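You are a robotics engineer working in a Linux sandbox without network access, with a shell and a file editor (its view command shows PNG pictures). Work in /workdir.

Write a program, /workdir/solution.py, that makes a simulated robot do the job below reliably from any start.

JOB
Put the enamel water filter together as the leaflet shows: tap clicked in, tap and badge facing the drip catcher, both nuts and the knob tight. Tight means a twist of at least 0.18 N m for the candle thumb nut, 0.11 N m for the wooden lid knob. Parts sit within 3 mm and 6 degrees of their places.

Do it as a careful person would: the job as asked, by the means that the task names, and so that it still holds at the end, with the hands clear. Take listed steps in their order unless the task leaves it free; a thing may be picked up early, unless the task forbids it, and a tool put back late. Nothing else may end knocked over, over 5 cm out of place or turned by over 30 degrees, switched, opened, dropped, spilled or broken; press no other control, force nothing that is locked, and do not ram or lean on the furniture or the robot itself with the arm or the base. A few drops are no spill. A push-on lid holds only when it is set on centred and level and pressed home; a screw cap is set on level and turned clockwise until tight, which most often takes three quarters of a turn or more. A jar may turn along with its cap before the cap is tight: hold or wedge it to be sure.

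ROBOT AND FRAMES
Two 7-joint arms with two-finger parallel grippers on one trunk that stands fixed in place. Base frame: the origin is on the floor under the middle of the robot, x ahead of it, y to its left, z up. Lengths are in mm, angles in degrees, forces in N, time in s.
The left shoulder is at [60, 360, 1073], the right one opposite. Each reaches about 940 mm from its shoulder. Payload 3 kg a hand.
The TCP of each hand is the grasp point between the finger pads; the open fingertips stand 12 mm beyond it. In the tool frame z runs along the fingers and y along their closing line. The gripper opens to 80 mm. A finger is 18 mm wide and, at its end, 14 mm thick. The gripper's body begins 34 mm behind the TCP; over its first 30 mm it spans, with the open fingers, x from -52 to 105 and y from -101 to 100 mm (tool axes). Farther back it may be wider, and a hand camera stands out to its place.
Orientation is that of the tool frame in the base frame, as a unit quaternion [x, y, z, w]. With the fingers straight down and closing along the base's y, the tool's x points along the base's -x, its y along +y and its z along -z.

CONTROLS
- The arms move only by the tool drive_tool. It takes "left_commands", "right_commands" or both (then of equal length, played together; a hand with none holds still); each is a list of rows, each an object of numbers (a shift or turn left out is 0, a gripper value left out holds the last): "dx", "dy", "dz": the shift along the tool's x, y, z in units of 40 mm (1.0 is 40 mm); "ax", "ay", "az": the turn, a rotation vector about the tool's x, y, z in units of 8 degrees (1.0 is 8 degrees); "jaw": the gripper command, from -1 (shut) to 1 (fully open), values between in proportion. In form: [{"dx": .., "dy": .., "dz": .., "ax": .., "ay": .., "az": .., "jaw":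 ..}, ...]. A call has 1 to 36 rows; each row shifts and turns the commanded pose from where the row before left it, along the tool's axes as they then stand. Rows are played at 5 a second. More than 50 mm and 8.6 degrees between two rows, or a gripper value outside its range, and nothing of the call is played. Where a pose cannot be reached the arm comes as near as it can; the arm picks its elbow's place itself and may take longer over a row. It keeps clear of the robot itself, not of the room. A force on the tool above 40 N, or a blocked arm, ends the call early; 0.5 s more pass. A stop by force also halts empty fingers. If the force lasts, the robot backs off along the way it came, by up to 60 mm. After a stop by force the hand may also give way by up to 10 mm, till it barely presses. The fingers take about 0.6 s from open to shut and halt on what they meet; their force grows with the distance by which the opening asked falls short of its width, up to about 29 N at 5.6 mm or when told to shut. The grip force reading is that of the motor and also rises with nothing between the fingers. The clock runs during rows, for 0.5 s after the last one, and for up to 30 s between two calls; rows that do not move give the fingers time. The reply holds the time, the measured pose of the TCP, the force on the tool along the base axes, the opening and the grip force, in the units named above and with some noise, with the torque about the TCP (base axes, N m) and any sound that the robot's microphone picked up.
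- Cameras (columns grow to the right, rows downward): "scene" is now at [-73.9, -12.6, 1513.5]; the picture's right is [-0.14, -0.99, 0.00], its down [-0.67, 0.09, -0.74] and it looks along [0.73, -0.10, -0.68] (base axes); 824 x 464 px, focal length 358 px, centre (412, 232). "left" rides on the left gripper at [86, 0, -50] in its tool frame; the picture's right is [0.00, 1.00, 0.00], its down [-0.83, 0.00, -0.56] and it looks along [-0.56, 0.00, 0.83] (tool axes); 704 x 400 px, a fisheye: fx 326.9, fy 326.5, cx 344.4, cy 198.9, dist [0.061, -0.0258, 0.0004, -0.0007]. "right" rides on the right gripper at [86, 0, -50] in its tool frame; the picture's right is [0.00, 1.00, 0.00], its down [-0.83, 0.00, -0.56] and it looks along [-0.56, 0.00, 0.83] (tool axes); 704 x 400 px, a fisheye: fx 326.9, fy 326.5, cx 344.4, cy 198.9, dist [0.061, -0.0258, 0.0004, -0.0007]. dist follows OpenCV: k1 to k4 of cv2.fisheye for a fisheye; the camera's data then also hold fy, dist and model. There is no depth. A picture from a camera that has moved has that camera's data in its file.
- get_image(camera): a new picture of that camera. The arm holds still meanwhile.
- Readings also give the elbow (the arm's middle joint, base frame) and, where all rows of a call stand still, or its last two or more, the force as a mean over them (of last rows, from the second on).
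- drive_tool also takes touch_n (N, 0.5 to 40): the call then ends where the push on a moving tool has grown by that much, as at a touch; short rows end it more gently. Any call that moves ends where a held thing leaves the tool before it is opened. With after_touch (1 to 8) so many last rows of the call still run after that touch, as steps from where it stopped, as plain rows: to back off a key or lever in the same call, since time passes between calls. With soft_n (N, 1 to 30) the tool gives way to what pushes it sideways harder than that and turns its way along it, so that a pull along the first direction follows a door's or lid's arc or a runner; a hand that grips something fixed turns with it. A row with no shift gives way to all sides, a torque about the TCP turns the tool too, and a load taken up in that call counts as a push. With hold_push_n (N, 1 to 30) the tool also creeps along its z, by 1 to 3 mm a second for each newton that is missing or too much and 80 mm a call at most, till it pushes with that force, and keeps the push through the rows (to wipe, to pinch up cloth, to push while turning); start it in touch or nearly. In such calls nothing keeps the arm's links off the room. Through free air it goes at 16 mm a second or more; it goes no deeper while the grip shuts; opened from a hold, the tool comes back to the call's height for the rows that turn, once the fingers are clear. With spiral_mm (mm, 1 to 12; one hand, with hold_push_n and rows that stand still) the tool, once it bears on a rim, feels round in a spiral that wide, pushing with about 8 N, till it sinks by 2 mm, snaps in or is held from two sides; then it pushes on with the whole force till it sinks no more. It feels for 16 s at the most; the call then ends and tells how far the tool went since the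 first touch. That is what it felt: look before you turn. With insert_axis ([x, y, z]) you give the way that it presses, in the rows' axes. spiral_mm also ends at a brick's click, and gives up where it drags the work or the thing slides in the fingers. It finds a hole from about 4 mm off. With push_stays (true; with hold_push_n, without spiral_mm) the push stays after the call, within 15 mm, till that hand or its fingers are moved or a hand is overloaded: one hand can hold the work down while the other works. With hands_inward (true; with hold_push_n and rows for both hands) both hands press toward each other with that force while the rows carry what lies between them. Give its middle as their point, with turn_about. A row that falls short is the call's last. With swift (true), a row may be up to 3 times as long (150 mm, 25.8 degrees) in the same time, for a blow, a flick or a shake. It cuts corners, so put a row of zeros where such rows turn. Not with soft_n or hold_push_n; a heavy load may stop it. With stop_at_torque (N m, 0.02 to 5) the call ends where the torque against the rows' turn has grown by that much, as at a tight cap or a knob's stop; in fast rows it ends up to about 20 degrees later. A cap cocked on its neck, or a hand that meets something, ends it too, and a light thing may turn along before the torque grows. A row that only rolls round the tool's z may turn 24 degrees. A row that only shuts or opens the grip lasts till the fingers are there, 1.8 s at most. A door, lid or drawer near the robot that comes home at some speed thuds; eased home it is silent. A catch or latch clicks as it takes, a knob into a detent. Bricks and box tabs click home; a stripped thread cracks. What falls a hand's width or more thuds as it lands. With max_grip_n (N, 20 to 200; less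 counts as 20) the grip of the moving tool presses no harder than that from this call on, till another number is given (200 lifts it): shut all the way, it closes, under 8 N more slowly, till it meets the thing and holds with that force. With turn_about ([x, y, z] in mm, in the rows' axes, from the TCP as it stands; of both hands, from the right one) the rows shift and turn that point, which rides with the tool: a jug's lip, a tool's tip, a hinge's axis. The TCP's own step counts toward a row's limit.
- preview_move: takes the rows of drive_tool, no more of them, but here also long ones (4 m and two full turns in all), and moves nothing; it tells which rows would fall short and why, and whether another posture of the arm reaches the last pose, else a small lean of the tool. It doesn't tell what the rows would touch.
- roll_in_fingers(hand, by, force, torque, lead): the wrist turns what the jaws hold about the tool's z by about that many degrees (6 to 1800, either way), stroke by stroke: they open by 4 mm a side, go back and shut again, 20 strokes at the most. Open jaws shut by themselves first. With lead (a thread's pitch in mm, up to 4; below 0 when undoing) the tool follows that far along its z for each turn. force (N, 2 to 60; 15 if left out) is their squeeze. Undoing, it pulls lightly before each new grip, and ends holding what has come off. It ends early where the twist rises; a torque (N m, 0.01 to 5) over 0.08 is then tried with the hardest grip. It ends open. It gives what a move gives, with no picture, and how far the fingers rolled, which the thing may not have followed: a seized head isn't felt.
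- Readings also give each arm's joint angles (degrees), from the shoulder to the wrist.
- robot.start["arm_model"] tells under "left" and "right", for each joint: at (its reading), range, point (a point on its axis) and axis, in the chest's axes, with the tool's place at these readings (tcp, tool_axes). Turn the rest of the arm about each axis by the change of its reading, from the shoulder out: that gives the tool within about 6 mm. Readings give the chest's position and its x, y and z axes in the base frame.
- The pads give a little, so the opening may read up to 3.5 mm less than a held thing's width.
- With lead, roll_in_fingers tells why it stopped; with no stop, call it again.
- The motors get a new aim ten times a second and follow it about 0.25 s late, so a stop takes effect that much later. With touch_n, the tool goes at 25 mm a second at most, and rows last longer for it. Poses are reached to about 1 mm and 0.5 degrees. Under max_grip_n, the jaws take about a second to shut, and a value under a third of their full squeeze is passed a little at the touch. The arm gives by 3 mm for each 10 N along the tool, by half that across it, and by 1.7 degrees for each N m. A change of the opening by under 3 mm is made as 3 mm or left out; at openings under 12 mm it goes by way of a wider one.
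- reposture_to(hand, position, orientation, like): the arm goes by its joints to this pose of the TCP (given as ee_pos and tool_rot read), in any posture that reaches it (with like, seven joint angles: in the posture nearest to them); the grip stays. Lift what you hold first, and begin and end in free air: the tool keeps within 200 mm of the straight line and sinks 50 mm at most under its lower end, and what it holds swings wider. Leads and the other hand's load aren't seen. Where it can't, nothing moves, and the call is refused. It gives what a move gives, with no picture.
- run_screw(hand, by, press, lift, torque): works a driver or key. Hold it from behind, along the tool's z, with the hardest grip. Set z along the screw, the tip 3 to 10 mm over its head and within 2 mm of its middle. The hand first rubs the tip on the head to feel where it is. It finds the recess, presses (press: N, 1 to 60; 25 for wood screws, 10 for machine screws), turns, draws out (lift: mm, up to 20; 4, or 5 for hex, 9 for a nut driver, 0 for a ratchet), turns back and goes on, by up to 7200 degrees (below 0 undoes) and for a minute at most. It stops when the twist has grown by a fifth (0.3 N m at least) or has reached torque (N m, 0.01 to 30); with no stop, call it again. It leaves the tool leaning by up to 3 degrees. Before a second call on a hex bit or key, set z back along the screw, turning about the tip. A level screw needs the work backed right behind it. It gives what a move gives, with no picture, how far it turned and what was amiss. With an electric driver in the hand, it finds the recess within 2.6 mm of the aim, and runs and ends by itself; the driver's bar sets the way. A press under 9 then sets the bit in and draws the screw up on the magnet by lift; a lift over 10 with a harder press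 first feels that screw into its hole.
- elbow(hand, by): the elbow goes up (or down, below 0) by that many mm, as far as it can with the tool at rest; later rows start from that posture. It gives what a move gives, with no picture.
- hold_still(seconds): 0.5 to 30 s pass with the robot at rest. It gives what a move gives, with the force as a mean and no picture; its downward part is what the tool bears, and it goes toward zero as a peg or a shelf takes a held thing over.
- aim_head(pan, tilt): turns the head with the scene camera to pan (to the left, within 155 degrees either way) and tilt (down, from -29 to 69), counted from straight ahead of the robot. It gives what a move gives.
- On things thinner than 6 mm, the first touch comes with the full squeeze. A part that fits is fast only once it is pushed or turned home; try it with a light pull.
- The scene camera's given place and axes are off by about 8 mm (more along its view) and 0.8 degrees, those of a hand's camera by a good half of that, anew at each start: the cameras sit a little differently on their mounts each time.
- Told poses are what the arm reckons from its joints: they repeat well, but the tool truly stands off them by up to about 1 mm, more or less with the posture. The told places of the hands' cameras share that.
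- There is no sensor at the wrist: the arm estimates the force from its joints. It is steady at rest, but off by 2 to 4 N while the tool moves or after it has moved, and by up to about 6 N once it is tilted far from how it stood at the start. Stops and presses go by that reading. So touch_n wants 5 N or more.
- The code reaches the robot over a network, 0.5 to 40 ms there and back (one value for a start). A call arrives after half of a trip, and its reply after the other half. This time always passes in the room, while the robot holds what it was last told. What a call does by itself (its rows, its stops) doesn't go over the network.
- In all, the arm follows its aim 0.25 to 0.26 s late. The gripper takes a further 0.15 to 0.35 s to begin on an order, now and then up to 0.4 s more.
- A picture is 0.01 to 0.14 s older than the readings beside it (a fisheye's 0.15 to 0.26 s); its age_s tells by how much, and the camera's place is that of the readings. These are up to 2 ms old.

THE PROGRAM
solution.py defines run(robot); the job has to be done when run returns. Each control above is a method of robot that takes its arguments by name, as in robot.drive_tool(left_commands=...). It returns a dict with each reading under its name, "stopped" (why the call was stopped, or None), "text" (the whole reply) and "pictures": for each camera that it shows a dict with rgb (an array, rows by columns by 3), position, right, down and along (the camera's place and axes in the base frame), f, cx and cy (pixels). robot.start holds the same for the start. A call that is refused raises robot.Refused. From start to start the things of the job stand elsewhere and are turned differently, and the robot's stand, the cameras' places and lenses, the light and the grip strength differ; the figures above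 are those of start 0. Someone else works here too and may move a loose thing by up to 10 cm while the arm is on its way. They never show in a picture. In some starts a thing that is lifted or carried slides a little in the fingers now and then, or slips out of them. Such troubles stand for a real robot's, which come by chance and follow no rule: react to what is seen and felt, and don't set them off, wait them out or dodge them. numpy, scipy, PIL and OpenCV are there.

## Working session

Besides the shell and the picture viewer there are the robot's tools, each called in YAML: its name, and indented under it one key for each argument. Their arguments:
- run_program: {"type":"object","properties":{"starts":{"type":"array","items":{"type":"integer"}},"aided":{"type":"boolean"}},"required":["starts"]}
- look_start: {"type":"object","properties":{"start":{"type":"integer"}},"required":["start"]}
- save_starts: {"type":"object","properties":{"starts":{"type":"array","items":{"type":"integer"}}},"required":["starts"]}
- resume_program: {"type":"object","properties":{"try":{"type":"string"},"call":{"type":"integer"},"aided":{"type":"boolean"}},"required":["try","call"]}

Start 0 reads:
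time: 0.0
left_ee_pos: [569.1, 22.3, 1010.0]
left_tool_rot: [0.0, 1.0, 0.0, 0.0]
left_ft_force: [0.0, 0.0, 0.0]
left_ft_torque: [0.0, 0.0, 0.0]
left_opening: 80.0
left_gripper_force: 0.0
left_joint angles: [27.6, 14.2, 6.4, 109.3, -1.9, 56.7, 34.8]
left_elbow: [195.0, 279.1, 1359.0]
right_ee_pos: [415.5, -345.8, 1068.1]
right_tool_rot: [0.0, 1.0, 0.0, 0.0]
right_ft_force: [0.0, 0.0, 0.0]
right_ft_torque: [0.0, 0.0, 0.0]
right_opening: 80.0
right_gripper_force: 0.1
right_joint angles: [1.7, -34.4, 0.6, 152.1, 0.4, 62.4, 2.0]
right_elbow: [-50.9, -362.0, 1380.0]
chest position: [-0.0, 0.0, 1073.0]
chest axes: [[1.0, 0.0, 0.0], [0.0, 1.0, 0.0], [0.0, 0.0, 1.0]]
head pan, tilt: [-8.0, 42.5]
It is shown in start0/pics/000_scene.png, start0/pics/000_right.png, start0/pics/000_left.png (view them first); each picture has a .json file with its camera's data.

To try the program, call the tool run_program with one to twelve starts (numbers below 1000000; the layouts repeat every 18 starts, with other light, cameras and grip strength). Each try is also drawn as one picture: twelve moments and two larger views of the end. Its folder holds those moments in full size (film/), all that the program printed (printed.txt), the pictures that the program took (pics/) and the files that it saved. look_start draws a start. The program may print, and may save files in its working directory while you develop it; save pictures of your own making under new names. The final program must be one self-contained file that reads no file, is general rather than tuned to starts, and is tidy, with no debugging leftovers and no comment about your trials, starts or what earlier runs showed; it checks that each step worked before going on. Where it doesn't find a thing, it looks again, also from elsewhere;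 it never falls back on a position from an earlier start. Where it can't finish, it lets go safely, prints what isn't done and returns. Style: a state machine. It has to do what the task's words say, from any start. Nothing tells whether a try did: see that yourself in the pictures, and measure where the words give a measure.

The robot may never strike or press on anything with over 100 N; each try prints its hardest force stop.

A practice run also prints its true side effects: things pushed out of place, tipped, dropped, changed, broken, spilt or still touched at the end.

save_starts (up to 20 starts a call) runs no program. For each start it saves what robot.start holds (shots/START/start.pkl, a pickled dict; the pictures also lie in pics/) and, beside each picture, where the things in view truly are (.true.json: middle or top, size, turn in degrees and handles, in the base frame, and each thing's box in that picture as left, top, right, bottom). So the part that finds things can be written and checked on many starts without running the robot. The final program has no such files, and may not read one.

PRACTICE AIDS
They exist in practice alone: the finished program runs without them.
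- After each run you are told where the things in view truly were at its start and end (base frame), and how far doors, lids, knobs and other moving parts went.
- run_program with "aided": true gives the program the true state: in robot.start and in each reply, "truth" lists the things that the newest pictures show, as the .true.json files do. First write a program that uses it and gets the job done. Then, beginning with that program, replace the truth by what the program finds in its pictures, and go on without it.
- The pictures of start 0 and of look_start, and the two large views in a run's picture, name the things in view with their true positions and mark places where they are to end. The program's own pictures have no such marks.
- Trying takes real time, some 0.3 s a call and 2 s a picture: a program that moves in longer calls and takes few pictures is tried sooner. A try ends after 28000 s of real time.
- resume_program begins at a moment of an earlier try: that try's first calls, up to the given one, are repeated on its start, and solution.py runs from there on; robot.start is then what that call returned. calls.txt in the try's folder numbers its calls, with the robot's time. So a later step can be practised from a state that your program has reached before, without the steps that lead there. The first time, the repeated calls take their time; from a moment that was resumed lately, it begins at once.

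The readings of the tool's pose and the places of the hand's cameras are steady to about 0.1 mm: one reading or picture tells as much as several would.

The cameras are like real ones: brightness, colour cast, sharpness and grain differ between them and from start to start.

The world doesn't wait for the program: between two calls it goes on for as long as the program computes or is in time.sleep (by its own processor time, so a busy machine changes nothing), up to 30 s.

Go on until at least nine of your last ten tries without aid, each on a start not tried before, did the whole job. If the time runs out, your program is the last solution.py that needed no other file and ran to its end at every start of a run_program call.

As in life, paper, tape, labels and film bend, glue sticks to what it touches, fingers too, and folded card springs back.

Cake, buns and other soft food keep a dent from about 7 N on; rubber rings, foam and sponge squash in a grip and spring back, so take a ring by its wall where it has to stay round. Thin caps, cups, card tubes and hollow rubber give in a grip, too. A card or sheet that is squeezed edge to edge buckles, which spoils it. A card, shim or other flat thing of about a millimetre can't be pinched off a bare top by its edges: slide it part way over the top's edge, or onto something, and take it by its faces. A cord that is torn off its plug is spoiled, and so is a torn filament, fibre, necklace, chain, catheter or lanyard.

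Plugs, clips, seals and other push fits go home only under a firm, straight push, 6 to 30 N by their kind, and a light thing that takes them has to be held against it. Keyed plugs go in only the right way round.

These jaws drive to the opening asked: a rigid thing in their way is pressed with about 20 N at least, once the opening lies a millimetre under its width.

```bash
cd /workdir; ls -laR . | head -50; cat start0/pics/*.json; nproc; free -g; python3 -c "import cv2, scipy, numpy; print(cv2.__version__, scipy.__version__, numpy.__version__)"; python3 --version
```

```text
.:
total 16
drwxr-xr-x  4 agent agent 4096 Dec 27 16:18 .
drwxr-xr-x 22 root  root  4096 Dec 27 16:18 ..
drwxr-xr-x  2 agent agent 4096 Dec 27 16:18 pics
drwxr-xr-x  3 agent agent 4096 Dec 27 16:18 start0

./pics:
total 8
drwxr-xr-x 2 agent agent 4096 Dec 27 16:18 .
drwxr-xr-x 4 agent agent 4096 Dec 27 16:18 ..

./start0:
total 12
drwxr-xr-x 3 agent agent 4096 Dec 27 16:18 .
drwxr-xr-x 4 agent agent 4096 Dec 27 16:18 ..
drwxr-xr-x 2 agent agent 4096 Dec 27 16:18 pics

./start0/pics:
total 1216
drwxr-xr-x 2 agent agent   4096 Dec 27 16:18 .
drwxr-xr-x 3 agent agent   4096 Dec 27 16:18 ..
-rw-r--r-- 1 agent agent    266 Jan  1  1970 000_left.json
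-rw-r--r-- 1 agent agent 380264 Jan  1  1970 000_left.png
-rw-r--r-- 1 agent agent    268 Jan  1  1970 000_right.json
-rw-r--r-- 1 agent agent 361453 Jan  1  1970 000_right.png
-rw-r--r-- 1 agent agent    195 Jan  1  1970 000_scene.json
-rw-r--r-- 1 agent agent 476135 Jan  1  1970 000_scene.png
{"position": [481.7, 22.4, 1060.1], "right": [0.0005, 1.0, 0.0004], "down": [0.8275, -0.0007, 0.5615], "along": [0.5615, -0.0, -0.8275], "f": 326.9, "cx": 344.4, "cy": 198.9, "fy": 326.5, "dist": [0.061, -0.0258, 0.0004, -0.0007], "model": "fisheye", "age_s": 0.211}{"position": [329.5, -346.5, 1117.9], "right": [0.0005, 1.0, -0.0], "down": [0.8274, -0.0005, 0.5616], "along": [0.5616, -0.0003, -0.8274], "f": 326.9, "cx": 344.4, "cy": 198.9, "fy": 326.5, "dist": [0.061, -0.0258, 0.0004, -0.0007], "model": "fisheye", "age_s": 0.22}{"position": [-73.9, -12.6, 1513.5], "right": [-0.1385, -0.9904, 0.0], "down": [-0.6693, 0.0936, -0.737], "along": [0.7299, -0.102, -0.6759], "f": 358.1, "cx": 412.0, "cy": 232.0, "age_s": 0.034}2
               total        used        free      shared  buff/cache   available
Mem:               3           0           3           0           0           3
Swap:              0           0           0
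4.12.0 1.16.1 2.3.5
Python 3.13.15
```

View /workdir/start0/pics/000_scene.png

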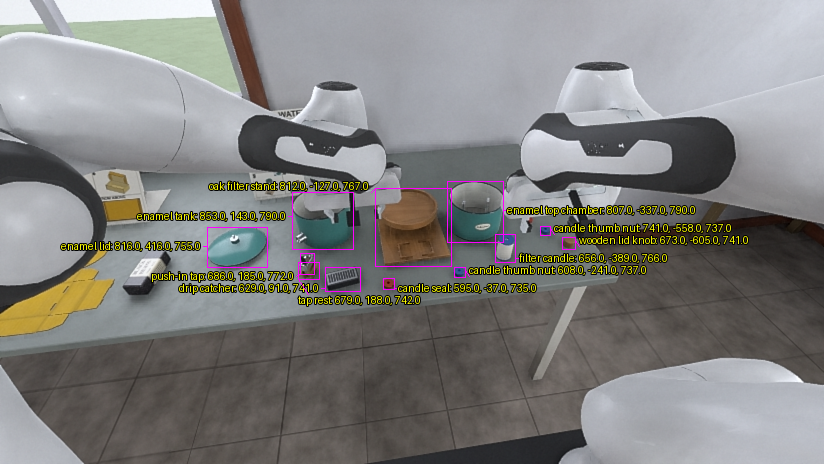

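View /workdir/start0/pics/000_right.png

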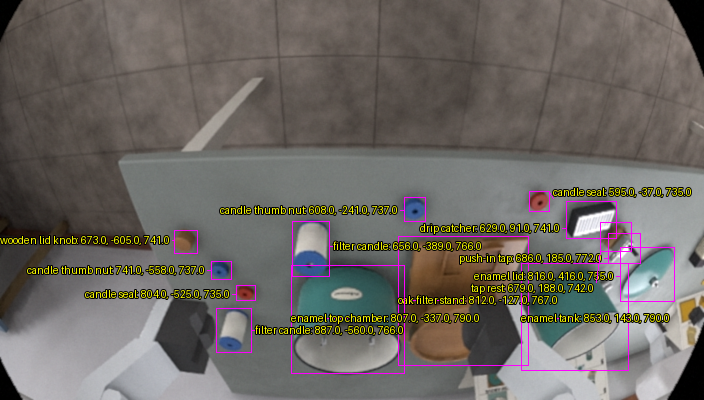

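View /workdir/start0/pics/000_left.png

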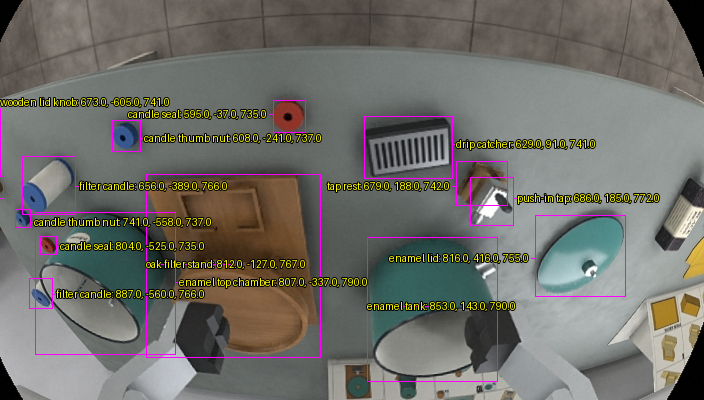

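save_starts:
  starts: [0,1,2,3,4,5,6,7,8,9,10,11,12,13,14,15,16,17]

```text
shots/0: start.pkl, pics/000_scene.true.json, pics/000_right.true.json, pics/000_left.true.json
shots/1: start.pkl, pics/000_scene.true.json, pics/000_right.true.json, pics/000_left.true.json
shots/2: start.pkl, pics/000_scene.true.json, pics/000_right.true.json, pics/000_left.true.json
shots/3: start.pkl, pics/000_scene.true.json, pics/000_right.true.json, pics/000_left.true.json
shots/4: start.pkl, pics/000_scene.true.json, pics/000_right.true.json, pics/000_left.true.json
shots/5: start.pkl, pics/000_scene.true.json, pics/000_right.true.json, pics/000_left.true.json
shots/6: start.pkl, pics/000_scene.true.json, pics/000_right.true.json, pics/000_left.true.json
shots/7: start.pkl, pics/000_scene.true.json, pics/000_right.true.json, pics/000_left.true.json
shots/8: start.pkl, pics/000_scene.true.json, pics/000_right.true.json, pics/000_left.true.json
shots/9: start.pkl, pics/000_scene.true.json, pics/000_right.true.json, pics/000_left.true.json
shots/10: start.pkl, pics/000_scene.true.json, pics/000_right.true.json, pics/000_left.true.json
shots/11: start.pkl, pics/000_scene.true.json, pics/000_right.true.json, pics/000_left.true.json
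shots/12: start.pkl, pics/000_scene.true.json, pics/000_right.true.json, pics/000_left.true.json
shots/13: start.pkl, pics/000_scene.true.json, pics/000_right.true.json, pics/000_left.true.json
shots/14: start.pkl, pics/000_scene.true.json, pics/000_right.true.json, pics/000_left.true.json
shots/15: start.pkl, pics/000_scene.true.json, pics/000_right.true.json, pics/000_left.true.json
shots/16: start.pkl, pics/000_scene.true.json, pics/000_right.true.json, pics/000_left.true.json
shots/17: start.pkl, pics/000_scene.true.json, pics/000_right.true.json, pics/000_left.true.json
```

look_start:
  start: 1

```text
time: 0.0
left_ee_pos: [530.2, 235.4, 1080.4]
left_tool_rot: [0.0, 1.0, 0.0, 0.0]
left_ft_force: [0.0, 0.0, 0.0]
left_ft_torque: [0.0, 0.0, 0.0]
left_opening: 80.0
left_gripper_force: 0.0
left_joint angles: [8.5, -10.9, 6.1, 129.4, 1.3, 61.4, 13.8]
left_elbow: [79.0, 347.9, 1399.1]
right_ee_pos: [582.2, -246.5, 1038.8]
right_tool_rot: [0.0, 1.0, 0.0, 0.001]
right_ft_force: [0.0, 0.0, 0.0]
right_ft_torque: [0.0, 0.0, 0.0]
right_opening: 80.0
right_gripper_force: 0.1
right_joint angles: [7.7, -0.3, 4.5, 123.9, 0.0, 56.4, 12.3]
right_elbow: [138.8, -343.1, 1389.0]
chest position: [-0.0, 0.1, 1073.0]
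chest axes: [[1.0, 0.0, 0.0], [0.0, 1.0, 0.0], [0.0, 0.0, 1.0]]
head pan, tilt: [1.9, 44.1]
pictures: runs/002_start1/pics/000_scene.png, runs/002_start1/pics/000_right.png, runs/002_start1/pics/000_left.png
```

```bash
cd /workdir; ls shots/0 shots/0/pics; cat shots/0/pics/000_scene.true.json; echo; cat shots/0/pics/000_right.true.json; python3 -c "
import pickle
d=pickle.load(open('shots/0/start.pkl','rb'))
for k,v in d.items():
    if k!='pictures': print(k, v)
print({k:{a:(b if a!='rgb' else b.shape) for a,b in v.items()} for k,v in d['pictures'].items()})
"
```

```text
shots/0:
pics
start.pkl

shots/0/pics:
000_left.json
000_left.png
000_left.true.json
000_right.json
000_right.png
000_right.true.json
000_scene.json
000_scene.png
000_scene.true.json
{"time_s": 0.0, "things": [{"name": "oak filter stand", "centre": [812.0, -127.0, 767.0], "size": [200.0, 285.0, 74.0], "yaw": -88.0, "tilt": 0, "foot_top_z": [730.0, 804.0], "box": [375, 188, 451, 266]}, {"name": "drip catcher", "centre": [629.0, 91.0, 741.0], "size": [90.0, 50.0, 22.0], "yaw": -79.0, "tilt": 0, "foot_top_z": [730.0, 752.0], "box": [325, 267, 360, 291]}, {"name": "enamel tank", "centre": [853.0, 143.0, 790.0], "size": [171.0, 171.0, 120.0], "yaw": -139.0, "tilt": 0, "foot_top_z": [730.0, 850.0], "box": [292, 192, 353, 249]}, {"name": "enamel top chamber", "centre": [807.0, -337.0, 790.0], "size": [171.0, 171.0, 120.0], "yaw": -89.0, "tilt": 0, "foot_top_z": [730.0, 850.0], "box": [447, 181, 503, 242]}, {"name": "candle seal", "centre": [595.0, -37.0, 735.0], "size": [32.0, 30.0, 10.0], "yaw": -99.0, "tilt": 0, "foot_top_z": [730.0, 740.0], "box": [383, 278, 394, 289]}, {"name": "filter candle", "centre": [656.0, -389.0, 766.0], "size": [45.0, 43.0, 72.0], "yaw": -82.0, "tilt": 0, "foot_top_z": [730.0,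 802.0], "box": [495, 234, 515, 262]}, {"name": "candle seal", "centre": [804.0, -525.0, 735.0], "size": [32.0, 30.0, 10.0], "yaw": 121.0, "tilt": 0, "foot_top_z": [730.0, 740.0]}, {"name": "filter candle", "centre": [887.0, -560.0, 766.0], "size": [45.0, 43.0, 72.0], "yaw": -118.0, "tilt": 0, "foot_top_z": [730.0, 802.0]}, {"name": "enamel lid", "centre": [816.0, 416.0, 755.0], "size": [174.0, 174.0, 51.0], "yaw": 157.0, "tilt": 0, "foot_top_z": [730.0, 781.0], "box": [207, 227, 267, 267]}, {"name": "push-in tap", "centre": [686.0, 185.0, 772.0], "size": [24.0, 66.0, 58.0], "yaw": -109.0, "tilt": 90, "foot_top_z": [739.0, 805.0], "box": [300, 253, 314, 274]}, {"name": "candle thumb nut", "centre": [608.0, -241.0, 737.0], "size": [30.0, 29.0, 14.0], "yaw": -161.0, "tilt": 0, "foot_top_z": [730.0, 744.0], "box": [454, 267, 465, 277]}, {"name": "candle thumb nut", "centre": [741.0, -558.0, 737.0], "size": [30.0, 29.0, 14.0], "yaw": -172.0, "tilt": 0, "foot_top_z": [730.0, 744.0], "box": [540, 226, 550, 235]}, {"name": "wooden lid knob", "centre": [673.0, -605.0, 741.0], "size": [32.0, 32.0, 22.0], "yaw": -35.0, "tilt": 0, "foot_top_z": [730.0, 752.0], "box": [562, 237, 575, 249]}, {"name": "tap rest", "centre": [679.0, 188.0, 742.0], "size": [44.0, 48.0, 24.0], "yaw": -109.0, "tilt": 0, "foot_top_z": [730.0, 754.0], "box": [298, 262, 319, 279]}]}
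{"time_s": 0.0, "things": [{"name": "oak filter stand", "centre": [812.0, -127.0, 767.0], "size": [200.0, 285.0, 74.0], "yaw": -88.0, "tilt": 0, "foot_top_z": [730.0, 804.0], "box": [398, 236, 528, 365]}, {"name": "drip catcher", "centre": [629.0, 91.0, 741.0], "size": [90.0, 50.0, 22.0], "yaw": -79.0, "tilt": 0, "foot_top_z": [730.0, 752.0], "box": [566, 201, 616, 238]}, {"name": "enamel tank", "centre": [853.0, 143.0, 790.0], "size": [171.0, 171.0, 120.0], "yaw": -139.0, "tilt": 0, "foot_top_z": [730.0, 850.0], "box": [521, 263, 628, 370]}, {"name": "enamel top chamber", "centre": [807.0, -337.0, 790.0], "size": [171.0, 171.0, 120.0], "yaw": -89.0, "tilt": 0, "foot_top_z": [730.0, 850.0], "box": [291, 265, 404, 373]}, {"name": "candle seal", "centre": [595.0, -37.0, 735.0], "size": [32.0, 30.0, 10.0], "yaw": -99.0, "tilt": 0, "foot_top_z": [730.0, 740.0], "box": [529, 191, 549, 211]}, {"name": "filter candle", "centre": [656.0, -389.0, 766.0], "size": [45.0, 43.0, 72.0], "yaw": -82.0, "tilt": 0, "foot_top_z": [730.0, 802.0], "box": [292, 221, 329, 276]}, {"name": "candle seal", "centre": [804.0, -525.0, 735.0], "size": [32.0, 30.0, 10.0], "yaw": 121.0, "tilt": 0, "foot_top_z": [730.0, 740.0], "box": [236, 285, 255, 300]}, {"name": "filter candle", "centre": [887.0, -560.0, 766.0], "size": [45.0, 43.0, 72.0], "yaw": -118.0, "tilt": 0, "foot_top_z": [730.0, 802.0], "box": [216, 308, 251, 352]}, {"name": "enamel lid", "centre": [816.0, 416.0, 755.0], "size": [174.0, 174.0, 51.0], "yaw": 157.0, "tilt": 0, "foot_top_z": [730.0, 781.0], "box": [620, 247, 674, 301]}, {"name": "push-in tap", "centre": [686.0, 185.0, 772.0], "size": [24.0, 66.0, 58.0], "yaw": -109.0, "tilt": 90, "foot_top_z": [739.0, 805.0], "box": [608, 233, 640, 263]}, {"name": "candle thumb nut", "centre": [608.0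, -241.0, 737.0], "size": [30.0, 29.0, 14.0], "yaw": -161.0, "tilt": 0, "foot_top_z": [730.0, 744.0], "box": [404, 197, 425, 221]}, {"name": "candle thumb nut", "centre": [741.0, -558.0, 737.0], "size": [30.0, 29.0, 14.0], "yaw": -172.0, "tilt": 0, "foot_top_z": [730.0, 744.0], "box": [211, 261, 231, 279]}, {"name": "wooden lid knob", "centre": [673.0, -605.0, 741.0], "size": [32.0, 32.0, 22.0], "yaw": -35.0, "tilt": 0, "foot_top_z": [730.0, 752.0], "box": [174, 230, 197, 253]}, {"name": "tap rest", "centre": [679.0, 188.0, 742.0], "size": [44.0, 48.0, 24.0], "yaw": -109.0, "tilt": 0, "foot_top_z": [730.0, 754.0], "box": [600, 222, 631, 251]}]}stopped None
text time: 0.0
left_ee_pos: [569.1, 22.3, 1010.0]
left_tool_rot: [0.0, 1.0, 0.0, 0.0]
left_ft_force: [0.0, 0.0, 0.0]
left_ft_torque: [0.0, 0.0, 0.0]
left_opening: 80.0
left_gripper_force: 0.0
left_joint angles: [27.6, 14.2, 6.4, 109.3, -1.9, 56.7, 34.8]
left_elbow: [195.0, 279.1, 1359.0]
right_ee_pos: [415.5, -345.8, 1068.1]
right_tool_rot: [0.0, 1.0, 0.0, 0.0]
right_ft_force: [0.0, 0.0, 0.0]
right_ft_torque: [0.0, 0.0, 0.0]
right_opening: 80.0
right_gripper_force: 0.1
right_joint angles: [1.7, -34.4, 0.6, 152.1, 0.4, 62.4, 2.0]
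right_elbow: [-50.9, -362.0, 1380.0]
chest position: [-0.0, 0.0, 1073.0]
chest axes: [[1.0, 0.0, 0.0], [0.0, 1.0, 0.0], [0.0, 0.0, 1.0]]
head pan, tilt: [-8.0, 42.5]
time 0.0
left_ee_pos [569.1, 22.3, 1010.0]
left_tool_rot [0.0, 1.0, 0.0, 0.0]
left_ft_force [0.0, 0.0, 0.0]
left_ft_torque [0.0, 0.0, 0.0]
left_opening 80.0
left_gripper_force 0.0
left_joint angles [27.6, 14.2, 6.4, 109.3, -1.9, 56.7, 34.8]
left_elbow [195.0, 279.1, 1359.0]
right_ee_pos [415.5, -345.8, 1068.1]
right_tool_rot [0.0, 1.0, 0.0, 0.0]
right_ft_force [0.0, 0.0, 0.0]
right_ft_torque [0.0, 0.0, 0.0]
right_opening 80.0
right_gripper_force 0.1
right_joint angles [1.7, -34.4, 0.6, 152.1, 0.4, 62.4, 2.0]
right_elbow [-50.9, -362.0, 1380.0]
chest position [-0.0, 0.0, 1073.0]
chest axes [[1.0, 0.0, 0.0], [0.0, 1.0, 0.0], [0.0, 0.0, 1.0]]
head pan, tilt [-8.0, 42.5]
arm_model {'left': {'at': [27.57, 14.2, 6.42, 109.27, -1.87, 56.67, 34.83], 'range': [[-164.0, 164.0], [-99.0, 99.0], [-164.0, 164.0], [6.0, 174.0], [-164.0, 164.0], [-33.0, 179.0], [-209.0, 119.0]], 'point': [[60.0, 360.0, 0.0], [60.0, 360.0, 0.0], [128.7, 324.1, 306.3], [194.9, 279.2, 286.2], [496.9, 72.3, 143.9], [496.9, 72.3, 143.9], [569.1, 22.1, 36.8]], 'axis': [[0.0, 0.0, -1.0], [0.4628, 0.8865, 0.0], [-0.2175, 0.1135, -0.9694], [0.5561, 0.8307, -0.0274], [-0.6855, 0.477, 0.5501], [0.5711, 0.8209, -0.0001], [0.0007, -0.0003, 1.0]], 'slides': [False, False, False, False, False, False, False], 'tcp': [569.0, 22.1, -63.2], 'tool_axes': [[-1.0, -0.0001, 0.0007], [-0.0001, 1.0, 0.0003], [-0.0007, 0.0003, -1.0]]}, 'right': {'at': [1.67, -34.42, 0.59, 152.07, 0.37, 62.38, 1.98], 'range': [[-164.0, 164.0], [-99.0, 99.0], [-164.0, 164.0], [6.0, 174.0], [-164.0, 164.0], [-33.0, 179.0], [-209.0, 119.0]], 'point': [[60.0, -360.0, 0.0], [60.0, -360.0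, 0.0], [-118.6, -365.2, 260.7], [-50.6, -362.4, 307.3], [327.6, -348.7, 202.2], [327.6, -348.7, 202.2], [415.5, -345.7, 95.2]], 'axis': [[0.0, 0.0, 1.0], [-0.0292, 0.9996, 0.0], [-0.5651, -0.0165, 0.8249], [-0.0377, 0.9993, -0.0059], [0.8853, 0.0307, -0.464], [-0.0347, 0.9994, -0.0001], [-0.0004, -0.0001, -1.0]], 'slides': [False, False, False, False, False, False, False], 'tcp': [415.5, -345.7, -4.8], 'tool_axes': [[-1.0, -0.0001, 0.0004], [-0.0001, 1.0, -0.0001], [-0.0004, -0.0001, -1.0]]}}
{'scene': {'position': array([ -73.9,  -12.6, 1513.5]), 'right': array([-0.1385, -0.9904,  0.    ]), 'down': array([-0.6693,  0.0936, -0.737 ]), 'along': array([ 0.7299, -0.102 , -0.6759]), 'f': 358.1, 'cx': 412.0, 'cy': 232.0, 'age_s': 0.034, 'rgb': (464, 824, 3)}, 'right': {'position': array([ 329.5, -346.5, 1117.9]), 'right': array([ 5.e-04,  1.e+00, -0.e+00]), 'down': array([ 8.274e-01, -5.000e-04,  5.616e-01]), 'along': array([ 5.616e-01, -3.000e-04, -8.274e-01]), 'f': 326.9, 'cx': 344.4, 'cy': 198.9, 'fy': 326.5, 'dist': array([ 0.061 , -0.0258,  0.0004, -0.0007]), 'model': 'fisheye', 'age_s': 0.22, 'rgb': (400, 704, 3)}, 'left': {'position': array([ 481.7,   22.4, 1060.1]), 'right': array([5.e-04, 1.e+00, 4.e-04]), 'down': array([ 8.275e-01, -7.000e-04,  5.615e-01]), 'along': array([ 0.5615, -0.    , -0.8275]), 'f': 326.9, 'cx': 344.4, 'cy': 198.9, 'fy': 326.5, 'dist': array([ 0.061 , -0.0258,  0.0004, -0.0007]), 'model': 'fisheye', 'age_s': 0.211, 'rgb': (400, 704, 3)}}
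```

View /workdir/runs/002_start1/pics/000_scene.png

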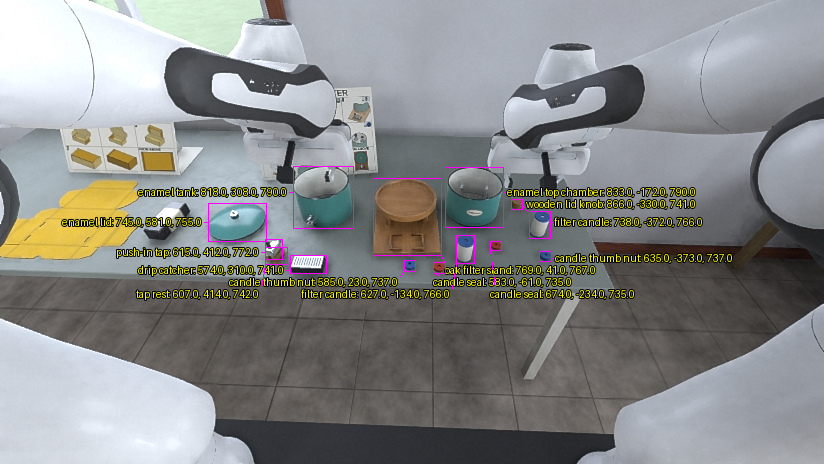

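View /workdir/runs/002_start1/pics/000_left.png

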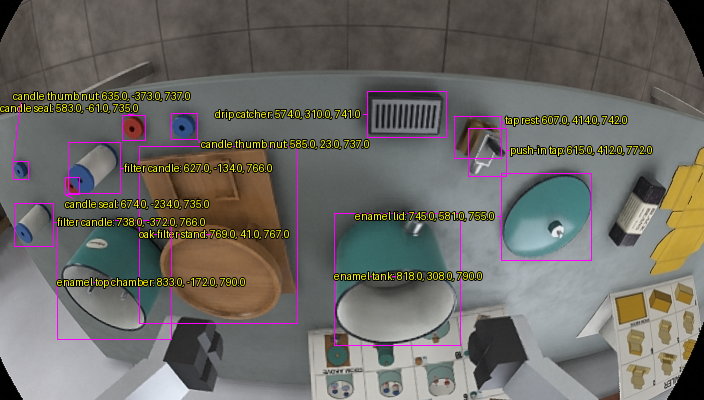

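```bash
cd /workdir; cat > lay.py <<'E'
import json,glob,pickle,sys
import numpy as np
for s in range(18):
    T={}
    for c in ['scene','left','right']:
        for t in json.load(open(f'shots/{s}/pics/000_{c}.true.json'))['things']:
            T[(t['name'],tuple(t['centre']))]=t
    d=pickle.load(open(f'shots/{s}/start.pkl','rb'))
    print('---',s,d['left_ee_pos'],d['right_ee_pos'],d['head pan, tilt'], d['chest position'])
    for k in sorted(T):
        t=T[k]; print('   %-20s'%t['name'],t['centre'],t['size'],t['yaw'],t['tilt'],t['foot_top_z'], {a:b for a,b in t.items() if a not in('name','centre','size','yaw','tilt','foot_top_z','box')} or '')
E
python3 lay.py | head -150
```

```text
--- 0 [569.1, 22.3, 1010.0] [415.5, -345.8, 1068.1] [-8.0, 42.5] [-0.0, 0.0, 1073.0]
   candle seal          [595.0, -37.0, 735.0] [32.0, 30.0, 10.0] -99.0 0 [730.0, 740.0] 
   candle seal          [804.0, -525.0, 735.0] [32.0, 30.0, 10.0] 121.0 0 [730.0, 740.0] 
   candle thumb nut     [608.0, -241.0, 737.0] [30.0, 29.0, 14.0] -161.0 0 [730.0, 744.0] 
   candle thumb nut     [741.0, -558.0, 737.0] [30.0, 29.0, 14.0] -172.0 0 [730.0, 744.0] 
   drip catcher         [629.0, 91.0, 741.0] [90.0, 50.0, 22.0] -79.0 0 [730.0, 752.0] 
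   enamel lid           [816.0, 416.0, 755.0] [174.0, 174.0, 51.0] 157.0 0 [730.0, 781.0] 
   enamel tank          [853.0, 143.0, 790.0] [171.0, 171.0, 120.0] -139.0 0 [730.0, 850.0] 
   enamel top chamber   [807.0, -337.0, 790.0] [171.0, 171.0, 120.0] -89.0 0 [730.0, 850.0] 
   filter candle        [656.0, -389.0, 766.0] [45.0, 43.0, 72.0] -82.0 0 [730.0, 802.0] 
   filter candle        [887.0, -560.0, 766.0] [45.0, 43.0, 72.0] -118.0 0 [730.0, 802.0] 
   oak filter stand     [812.0, -127.0, 767.0] [200.0, 285.0, 74.0] -88.0 0 [730.0, 804.0] 
   push-in tap          [686.0, 185.0, 772.0] [24.0, 66.0, 58.0] -109.0 90 [739.0, 805.0] 
   tap rest             [679.0, 188.0, 742.0] [44.0, 48.0, 24.0] -109.0 0 [730.0, 754.0] 
   wooden lid knob      [673.0, -605.0, 741.0] [32.0, 32.0, 22.0] -35.0 0 [730.0, 752.0] 
--- 1 [530.2, 235.4, 1080.4] [582.2, -246.5, 1038.8] [1.9, 44.1] [-0.0, 0.1, 1073.0]
   candle seal          [583.0, -61.0, 735.0] [32.0, 30.0, 10.0] 13.0 0 [730.0, 740.0] 
   candle seal          [674.0, -234.0, 735.0] [32.0, 30.0, 10.0] -14.0 0 [730.0, 740.0] 
   candle thumb nut     [585.0, 23.0, 737.0] [30.0, 29.0, 14.0] -75.0 0 [730.0, 744.0] 
   candle thumb nut     [635.0, -373.0, 737.0] [30.0, 29.0, 14.0] 100.0 0 [730.0, 744.0] 
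   drip catcher         [574.0, 310.0, 741.0] [90.0, 50.0, 22.0] -89.0 0 [730.0, 752.0] 
   enamel lid           [745.0, 581.0, 755.0] [174.0, 174.0, 51.0] 152.0 0 [730.0, 781.0] 
   enamel tank          [818.0, 308.0, 790.0] [171.0, 171.0, 120.0] -106.0 0 [730.0, 850.0] 
   enamel top chamber   [833.0, -172.0, 790.0] [171.0, 171.0, 120.0] -92.0 0 [730.0, 850.0] 
   filter candle        [627.0, -134.0, 766.0] [45.0, 43.0, 72.0] -55.0 0 [730.0, 802.0] 
   filter candle        [738.0, -372.0, 766.0] [45.0, 43.0, 72.0] -11.0 0 [730.0, 802.0] 
   oak filter stand     [769.0, 41.0, 767.0] [200.0, 285.0, 74.0] -87.0 0 [730.0, 804.0] 
   push-in tap          [615.0, 412.0, 772.0] [24.0, 66.0, 58.0] -104.0 90 [739.0, 805.0] 
   tap rest             [607.0, 414.0, 742.0] [44.0, 48.0, 24.0] -104.0 0 [730.0, 754.0] 
   wooden lid knob      [866.0, -330.0, 741.0] [32.0, 32.0, 22.0] 96.0 0 [730.0, 752.0] 
--- 2 [596.0, 258.1, 1008.9] [476.4, -269.8, 1024.6] [2.0, 45.0] [-0.0, -0.2, 1073.2]
   candle seal          [552.0, -81.0, 735.0] [32.0, 30.0, 10.0] -156.0 0 [730.0, 740.0] 
   candle seal          [632.0, -358.0, 735.0] [32.0, 30.0, 10.0] -169.0 0 [730.0, 740.0] 
   candle thumb nut     [591.0, 131.0, 737.0] [30.0, 29.0, 14.0] 1.0 0 [730.0, 744.0] 
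   candle thumb nut     [718.0, -118.0, 737.0] [30.0, 29.0, 14.0] 2.0 0 [730.0, 744.0] 
   drip catcher         [563.0, 249.0, 741.0] [90.0, 50.0, 22.0] -82.0 0 [730.0, 752.0] 
   enamel lid           [827.0, 582.0, 755.0] [174.0, 174.0, 51.0] 94.0 0 [730.0, 781.0] 
   enamel tank          [886.0, 333.0, 790.0] [171.0, 171.0, 120.0] -86.0 0 [730.0, 850.0] 
   enamel top chamber   [929.0, -167.0, 790.0] [171.0, 171.0, 120.0] -32.0 0 [730.0, 850.0] 
   filter candle        [575.0, -230.0, 766.0] [45.0, 43.0, 72.0] -107.0 0 [730.0, 802.0] 
   filter candle        [931.0, -332.0, 766.0] [45.0, 43.0, 72.0] -50.0 0 [730.0, 802.0] 
   oak filter stand     [791.0, 102.0, 767.0] [200.0, 285.0, 74.0] -86.0 0 [730.0, 804.0] 
   push-in tap          [721.0, 326.0, 772.0] [24.0, 66.0, 58.0] -127.0 90 [739.0, 805.0] 
   tap rest             [714.0, 331.0, 742.0] [44.0, 48.0, 24.0] -127.0 0 [730.0, 754.0] 
   wooden lid knob      [774.0, -216.0, 741.0] [32.0, 32.0, 22.0] -166.0 0 [730.0, 752.0] 
--- 3 [534.3, 156.1, 1086.7] [541.8, -402.9, 1007.2] [-7.9, 45.0] [-0.1, 0.0, 1073.0]
   candle seal          [680.0, -347.0, 735.0] [32.0, 30.0, 10.0] 58.0 0 [730.0, 740.0] 
   candle seal          [753.0, -481.0, 735.0] [32.0, 30.0, 10.0] 164.0 0 [730.0, 740.0] 
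   candle thumb nut     [619.0, -171.0, 737.0] [30.0, 29.0, 14.0] -117.0 0 [730.0, 744.0] 
   candle thumb nut     [626.0, -448.0, 737.0] [30.0, 29.0, 14.0] 77.0 0 [730.0, 744.0] 
   drip catcher         [644.0, 161.0, 741.0] [90.0, 50.0, 22.0] -108.0 0 [730.0, 752.0] 
   enamel lid           [799.0, 433.0, 755.0] [174.0, 174.0, 51.0] 178.0 0 [730.0, 781.0] 
   enamel tank          [867.0, 218.0, 790.0] [171.0, 171.0, 120.0] -79.0 0 [730.0, 850.0] 
   enamel top chamber   [886.0, -240.0, 790.0] [171.0, 171.0, 120.0] -1.0 0 [730.0, 850.0] 
   filter candle        [592.0, -249.0, 766.0] [45.0, 43.0, 72.0] 36.0 0 [730.0, 802.0] 
   filter candle        [733.0, -210.0, 766.0] [45.0, 43.0, 72.0] -129.0 0 [730.0, 802.0] 
   oak filter stand     [749.0, -21.0, 767.0] [200.0, 285.0, 74.0] -86.0 0 [730.0, 804.0] 
   push-in tap          [682.0, 292.0, 772.0] [24.0, 66.0, 58.0] -95.0 90 [739.0, 805.0] 
   tap rest             [674.0, 293.0, 742.0] [44.0, 48.0, 24.0] -95.0 0 [730.0, 754.0] 
   wooden lid knob      [755.0, -311.0, 741.0] [32.0, 32.0, 22.0] 12.0 0 [730.0, 752.0] 
--- 4 [571.3, 4.0, 1069.1] [543.1, -433.1, 1025.8] [-7.2, 43.9] [0.0, -0.0, 1073.1]
   candle seal          [596.0, -253.0, 735.0] [32.0, 30.0, 10.0] 95.0 0 [730.0, 740.0] 
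   candle seal          [841.0, -493.0, 735.0] [32.0, 30.0, 10.0] -144.0 0 [730.0, 740.0] 
   candle thumb nut     [573.0, -468.0, 737.0] [30.0, 29.0, 14.0] -126.0 0 [730.0, 744.0] 
   candle thumb nut     [591.0, -189.0, 737.0] [30.0, 29.0, 14.0] 30.0 0 [730.0, 744.0] 
   drip catcher         [625.0, 61.0, 741.0] [90.0, 50.0, 22.0] 67.0 0 [730.0, 752.0] 
   enamel lid           [722.0, 355.0, 755.0] [174.0, 174.0, 51.0] -79.0 0 [730.0, 781.0] 
   enamel tank          [876.0, 120.0, 790.0] [171.0, 171.0, 120.0] -103.0 0 [730.0, 850.0] 
   enamel top chamber   [875.0, -346.0, 790.0] [171.0, 171.0, 120.0] -160.0 0 [730.0, 850.0] 
   filter candle        [655.0, -370.0, 766.0] [45.0, 43.0, 72.0] -133.0 0 [730.0, 802.0] 
   filter candle        [691.0, -502.0, 766.0] [45.0, 43.0, 72.0] 140.0 0 [730.0, 802.0] 
   oak filter stand     [776.0, -110.0, 767.0] [200.0, 285.0, 74.0] -90.0 0 [730.0, 804.0] 
   push-in tap          [607.0, 177.0, 772.0] [24.0, 66.0, 58.0] -112.0 90 [739.0, 805.0] 
   tap rest             [600.0, 180.0, 742.0] [44.0, 48.0, 24.0] -112.0 0 [730.0, 754.0] 
   wooden lid knob      [613.0, -611.0, 741.0] [32.0, 32.0, 22.0] -79.0 0 [730.0, 752.0] 
--- 5 [525.1, 228.0, 1003.8] [528.8, -192.3, 1024.5] [3.8, 44.3] [-0.0, -0.2, 1072.8]
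   candle seal          [583.0, 157.0, 735.0] [32.0, 30.0, 10.0] 59.0 0 [730.0, 740.0] 
   candle seal          [651.0, -84.0, 735.0] [32.0, 30.0, 10.0] -33.0 0 [730.0, 740.0] 
   candle thumb nut     [617.0, -340.0, 737.0] [30.0, 29.0, 14.0] -172.0 0 [730.0, 744.0] 
   candle thumb nut     [728.0, -194.0, 737.0] [30.0, 29.0, 14.0] 9.0 0 [730.0, 744.0] 
   drip catcher         [608.0, 270.0, 741.0] [90.0, 50.0, 22.0] 20.0 0 [730.0, 752.0] 
   enamel lid           [801.0, 549.0, 755.0] [174.0, 174.0, 51.0] -135.0 0 [730.0, 781.0] 
   enamel tank          [803.0, 307.0, 790.0] [171.0, 171.0, 120.0] -92.0 0 [730.0, 850.0] 
   enamel top chamber   [889.0, -171.0, 790.0] [171.0, 171.0, 120.0] -21.0 0 [730.0, 850.0] 
   filter candle        [582.0, -45.0, 766.0] [45.0, 43.0, 72.0] -119.0 0 [730.0, 802.0] 
   filter candle        [628.0, -154.0, 766.0] [45.0, 43.0, 72.0] -41.0 0 [730.0, 802.0] 
   oak filter stand     [776.0, 90.0, 767.0] [200.0, 285.0, 74.0] -90.0 0 [730.0, 804.0] 
   push-in tap          [624.0, 451.0, 772.0] [24.0, 66.0, 58.0] -92.0 90 [739.0, 805.0] 
   tap rest             [616.0, 451.0, 742.0] [44.0, 48.0, 24.0] -92.0 0 [730.0, 754.0] 
   wooden lid knob      [691.0, -311.0, 741.0] [32.0, 32.0, 22.0] 60.0 0 [730.0, 752.0] 
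--- 6 [581.7, 184.7, 1080.3] [526.0, -247.8, 1015.1] [0.1, 45.2] [-0.1, 0.1, 1072.8]
   candle seal          [582.0, -176.0, 735.0] [32.0, 30.0, 10.0] -58.0 0 [730.0, 740.0] 
   candle seal          [653.0, -296.0, 735.0] [32.0, 30.0, 10.0] -96.0 0 [730.0, 740.0] 
   candle thumb nut     [573.0, -238.0, 737.0] [30.0, 29.0, 14.0] -45.0 0 [730.0, 744.0] 
   candle thumb nut     [693.0, -387.0, 737.0] [30.0, 29.0, 14.0] -96.0 0 [730.0, 744.0] 
   drip catcher         [601.0, 232.0, 741.0] [90.0, 50.0, 22.0] -86.0 0 [730.0, 752.0] 
   enamel lid           [728.0, 513.0, 755.0] [174.0, 174.0, 51.0] 140.0 0 [730.0, 781.0] 
   enamel tank          [865.0, 210.0, 790.0] [171.0, 171.0, 120.0] -83.0 0 [730.0, 850.0] 
   enamel top chamber   [850.0, -284.0, 790.0] [171.0, 171.0, 120.0] -152.0 0 [730.0, 850.0] 
   filter candle        [587.0, -467.0, 766.0] [45.0, 43.0, 72.0] -152.0 0 [730.0, 802.0] 
   filter candle        [644.0, -238.0, 766.0] [45.0, 43.0, 72.0] -172.0 0 [730.0, 802.0] 
   oak filter stand     [740.0, -28.0, 767.0] [200.0, 285.0, 74.0] -88.0 0 [730.0, 804.0] 
   push-in tap          [690.0, 333.0, 772.0] [24.0, 66.0, 58.0] -59.0 90 [739.0, 805.0] 
   tap rest             [684.0, 329.0, 742.0] [44.0, 48.0, 24.0] -59.0 0 [730.0, 754.0] 
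   wooden lid knob      [561.0, -66.0, 741.0] [32.0, 32.0, 22.0] 89.0 0 [730.0, 752.0] 
--- 7 [612.0, 192.9, 989.3] [562.6, -373.4, 1042.0] [-1.3, 43.6] [0.0, -0.0, 1072.9]
   candle seal          [571.0, -114.0, 735.0] [32.0, 30.0, 10.0] 109.0 0 [730.0, 740.0] 
   candle seal          [854.0, -342.0, 735.0] [32.0, 30.0, 10.0] -156.0 0 [730.0, 740.0] 
   candle thumb nut     [628.0, 8.0, 737.0] [30.0, 29.0, 14.0] -14.0 0 [730.0, 744.0] 
   candle thumb nut     [648.0, -280.0, 737.0] [30.0, 29.0, 14.0] -67.0 0 [730.0, 744.0] 
   drip catcher         [687.0, 280.0, 741.0] [90.0, 50.0, 22.0] -136.0 0 [730.0, 752.0] 
   enamel lid           [824.0, 542.0, 755.0] [174.0, 174.0, 51.0] -45.0 0 [730.0, 781.0] 
   enamel tank          [839.0, 280.0, 790.0] [171.0, 171.0, 120.0] -91.0 0 [730.0, 850.0] 
   enamel top chamber   [816.0, -210.0, 790.0] [171.0, 171.0, 120.0] -87.0 0 [730.0, 850.0] 
   filter candle        [648.0, -346.0, 766.0] [45.0, 43.0, 72.0] 51.0 0 [730.0, 802.0] 
   filter candle        [654.0, -122.0, 766.0] [45.0, 43.0, 72.0] -153.0 0 [730.0, 802.0] 
   oak filter stand     [820.0, 33.0, 767.0] [200.0, 285.0, 74.0] -94.0 0 [730.0, 804.0] 
   push-in tap          [695.0, 371.0, 772.0] [24.0, 66.0, 58.0] -81.0 90 [739.0, 805.0] 
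   tap rest             [687.0, 370.0, 742.0] [44.0, 48.0, 24.0] -81.0 0 [730.0, 754.0] 
   wooden lid knob      [665.0, -412.0, 741.0] [32.0, 32.0, 22.0] 74.0 0 [730.0, 752.0] 
--- 8 [522.9, 122.5, 1081.1] [501.6, -229.6, 1080.7] [3.1, 43.4] [0.1, 0.1, 1072.9]
   candle seal          [612.0, 67.0, 735.0] [32.0, 30.0, 10.0] 45.0 0 [730.0, 740.0] 
   candle seal          [677.0, -346.0, 735.0] [32.0, 30.0, 10.0] -164.0 0 [730.0, 740.0] 
   candle thumb nut     [570.0, -293.0, 737.0] [30.0, 29.0, 14.0] 125.0 0 [730.0, 744.0] 
   candle thumb nut     [774.0, -519.0, 737.0] [30.0, 29.0, 14.0] -26.0 0 [730.0, 744.0] 
   drip catcher         [606.0, 187.0, 741.0] [90.0, 50.0, 22.0] 172.0 0 [730.0, 752.0] 
   enamel lid           [795.0, 502.0, 755.0] [174.0, 174.0, 51.0] 156.0 0 [730.0, 781.0] 
   enamel tank          [774.0, 247.0, 790.0] [171.0, 171.0, 120.0] -88.0 0 [730.0, 850.0] 
   enamel top chamber   [823.0, -265.0, 790.0] [171.0, 171.0, 120.0] 14.0 0 [730.0, 850.0] 
   filter candle        [575.0, -214.0, 766.0] [45.0, 43.0, 72.0] -79.0 0 [730.0, 802.0] 
   filter candle        [762.0, -420.0, 766.0] [45.0, 43.0, 72.0] 123.0 0 [730.0, 802.0] 
   oak filter stand     [839.0, -13.0, 767.0] [200.0, 285.0, 74.0] -89.0 0 [730.0, 804.0] 
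   push-in tap          [615.0, 327.0, 772.0] [24.0, 66.0, 58.0] -55.0 90 [739.0, 805.0] 
   tap rest             [609.0, 322.0, 742.0] [44.0, 48.0, 24.0] -55.0 0 [730.0, 754.0] 
   wooden lid knob      [612.0, -123.0, 741.0] [32.0, 32.0, 22.0] -91.0 0 [730.0, 752.0] 
--- 9 [638.6, 200.4, 1004.9] [524.2, -279.7, 1057.5] [2.4, 44.4] [-0.2, -0.1, 1073.1]
   candle seal          [586.0, -8.0, 735.0] [32.0, 30.0, 10.0] -139.0 0 [730.0, 740.0] 
   candle seal          [646.0, -130.0, 735.0] [32.0, 30.0, 10.0] 10.0 0 [730.0, 740.0] 
   candle thumb nut     [558.0, 110.0, 737.0] [30.0, 29.0, 14.0] 139.0 0 [730.0, 744.0] 
   candle thumb nut     [688.0, -184.0, 737.0] [30.0, 29.0, 14.0] 60.0 0 [730.0, 744.0] 
   drip catcher         [655.0, 213.0, 741.0] [90.0, 50.0, 22.0] 94.0 0 [730.0, 752.0] 
   enamel lid           [715.0, 551.0, 755.0] [174.0, 174.0, 51.0] 62.0 0 [730.0, 781.0] 
   enamel tank          [839.0, 309.0, 790.0] [171.0, 171.0, 120.0] -84.0 0 [730.0, 850.0] 
   enamel top chamber   [838.0, -227.0, 790.0] [171.0, 171.0, 120.0] -89.0 0 [730.0, 850.0] 
   filter candle        [662.0, -444.0, 766.0] [45.0, 43.0, 72.0] 154.0 0 [730.0, 802.0] 
   filter candle        [814.0, -369.0, 766.0] [45.0, 43.0, 72.0] -21.0 0 [730.0, 802.0] 
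   oak filter stand     [789.0, 26.0, 767.0] [200.0, 285.0, 74.0] -87.0 0 [730.0, 804.0] 
   push-in tap          [645.0, 323.0, 772.0] [24.0, 66.0, 58.0] -112.0 90 [739.0, 805.0] 
   tap rest             [638.0, 326.0, 742.0] [44.0, 48.0, 24.0] -112.0 0 [730.0, 754.0] 
   wooden lid knob      [633.0, -294.0, 741.0] [32.0, 32.0, 22.0] -173.0 0 [730.0, 752.0] 
```

```bash
cd /workdir; python3 -c "
from PIL import Image
W=Image.new('RGB',(824*3,300*6))
for s in range(18):
    im=Image.open(f'shots/{s}/pics/000_scene.png').crop((0,50,824,350))
    W.paste(im,((s%3)*824,(s//3)*300))
W.save('pics/all_scene.png')
"
```

```text
(no output)
```

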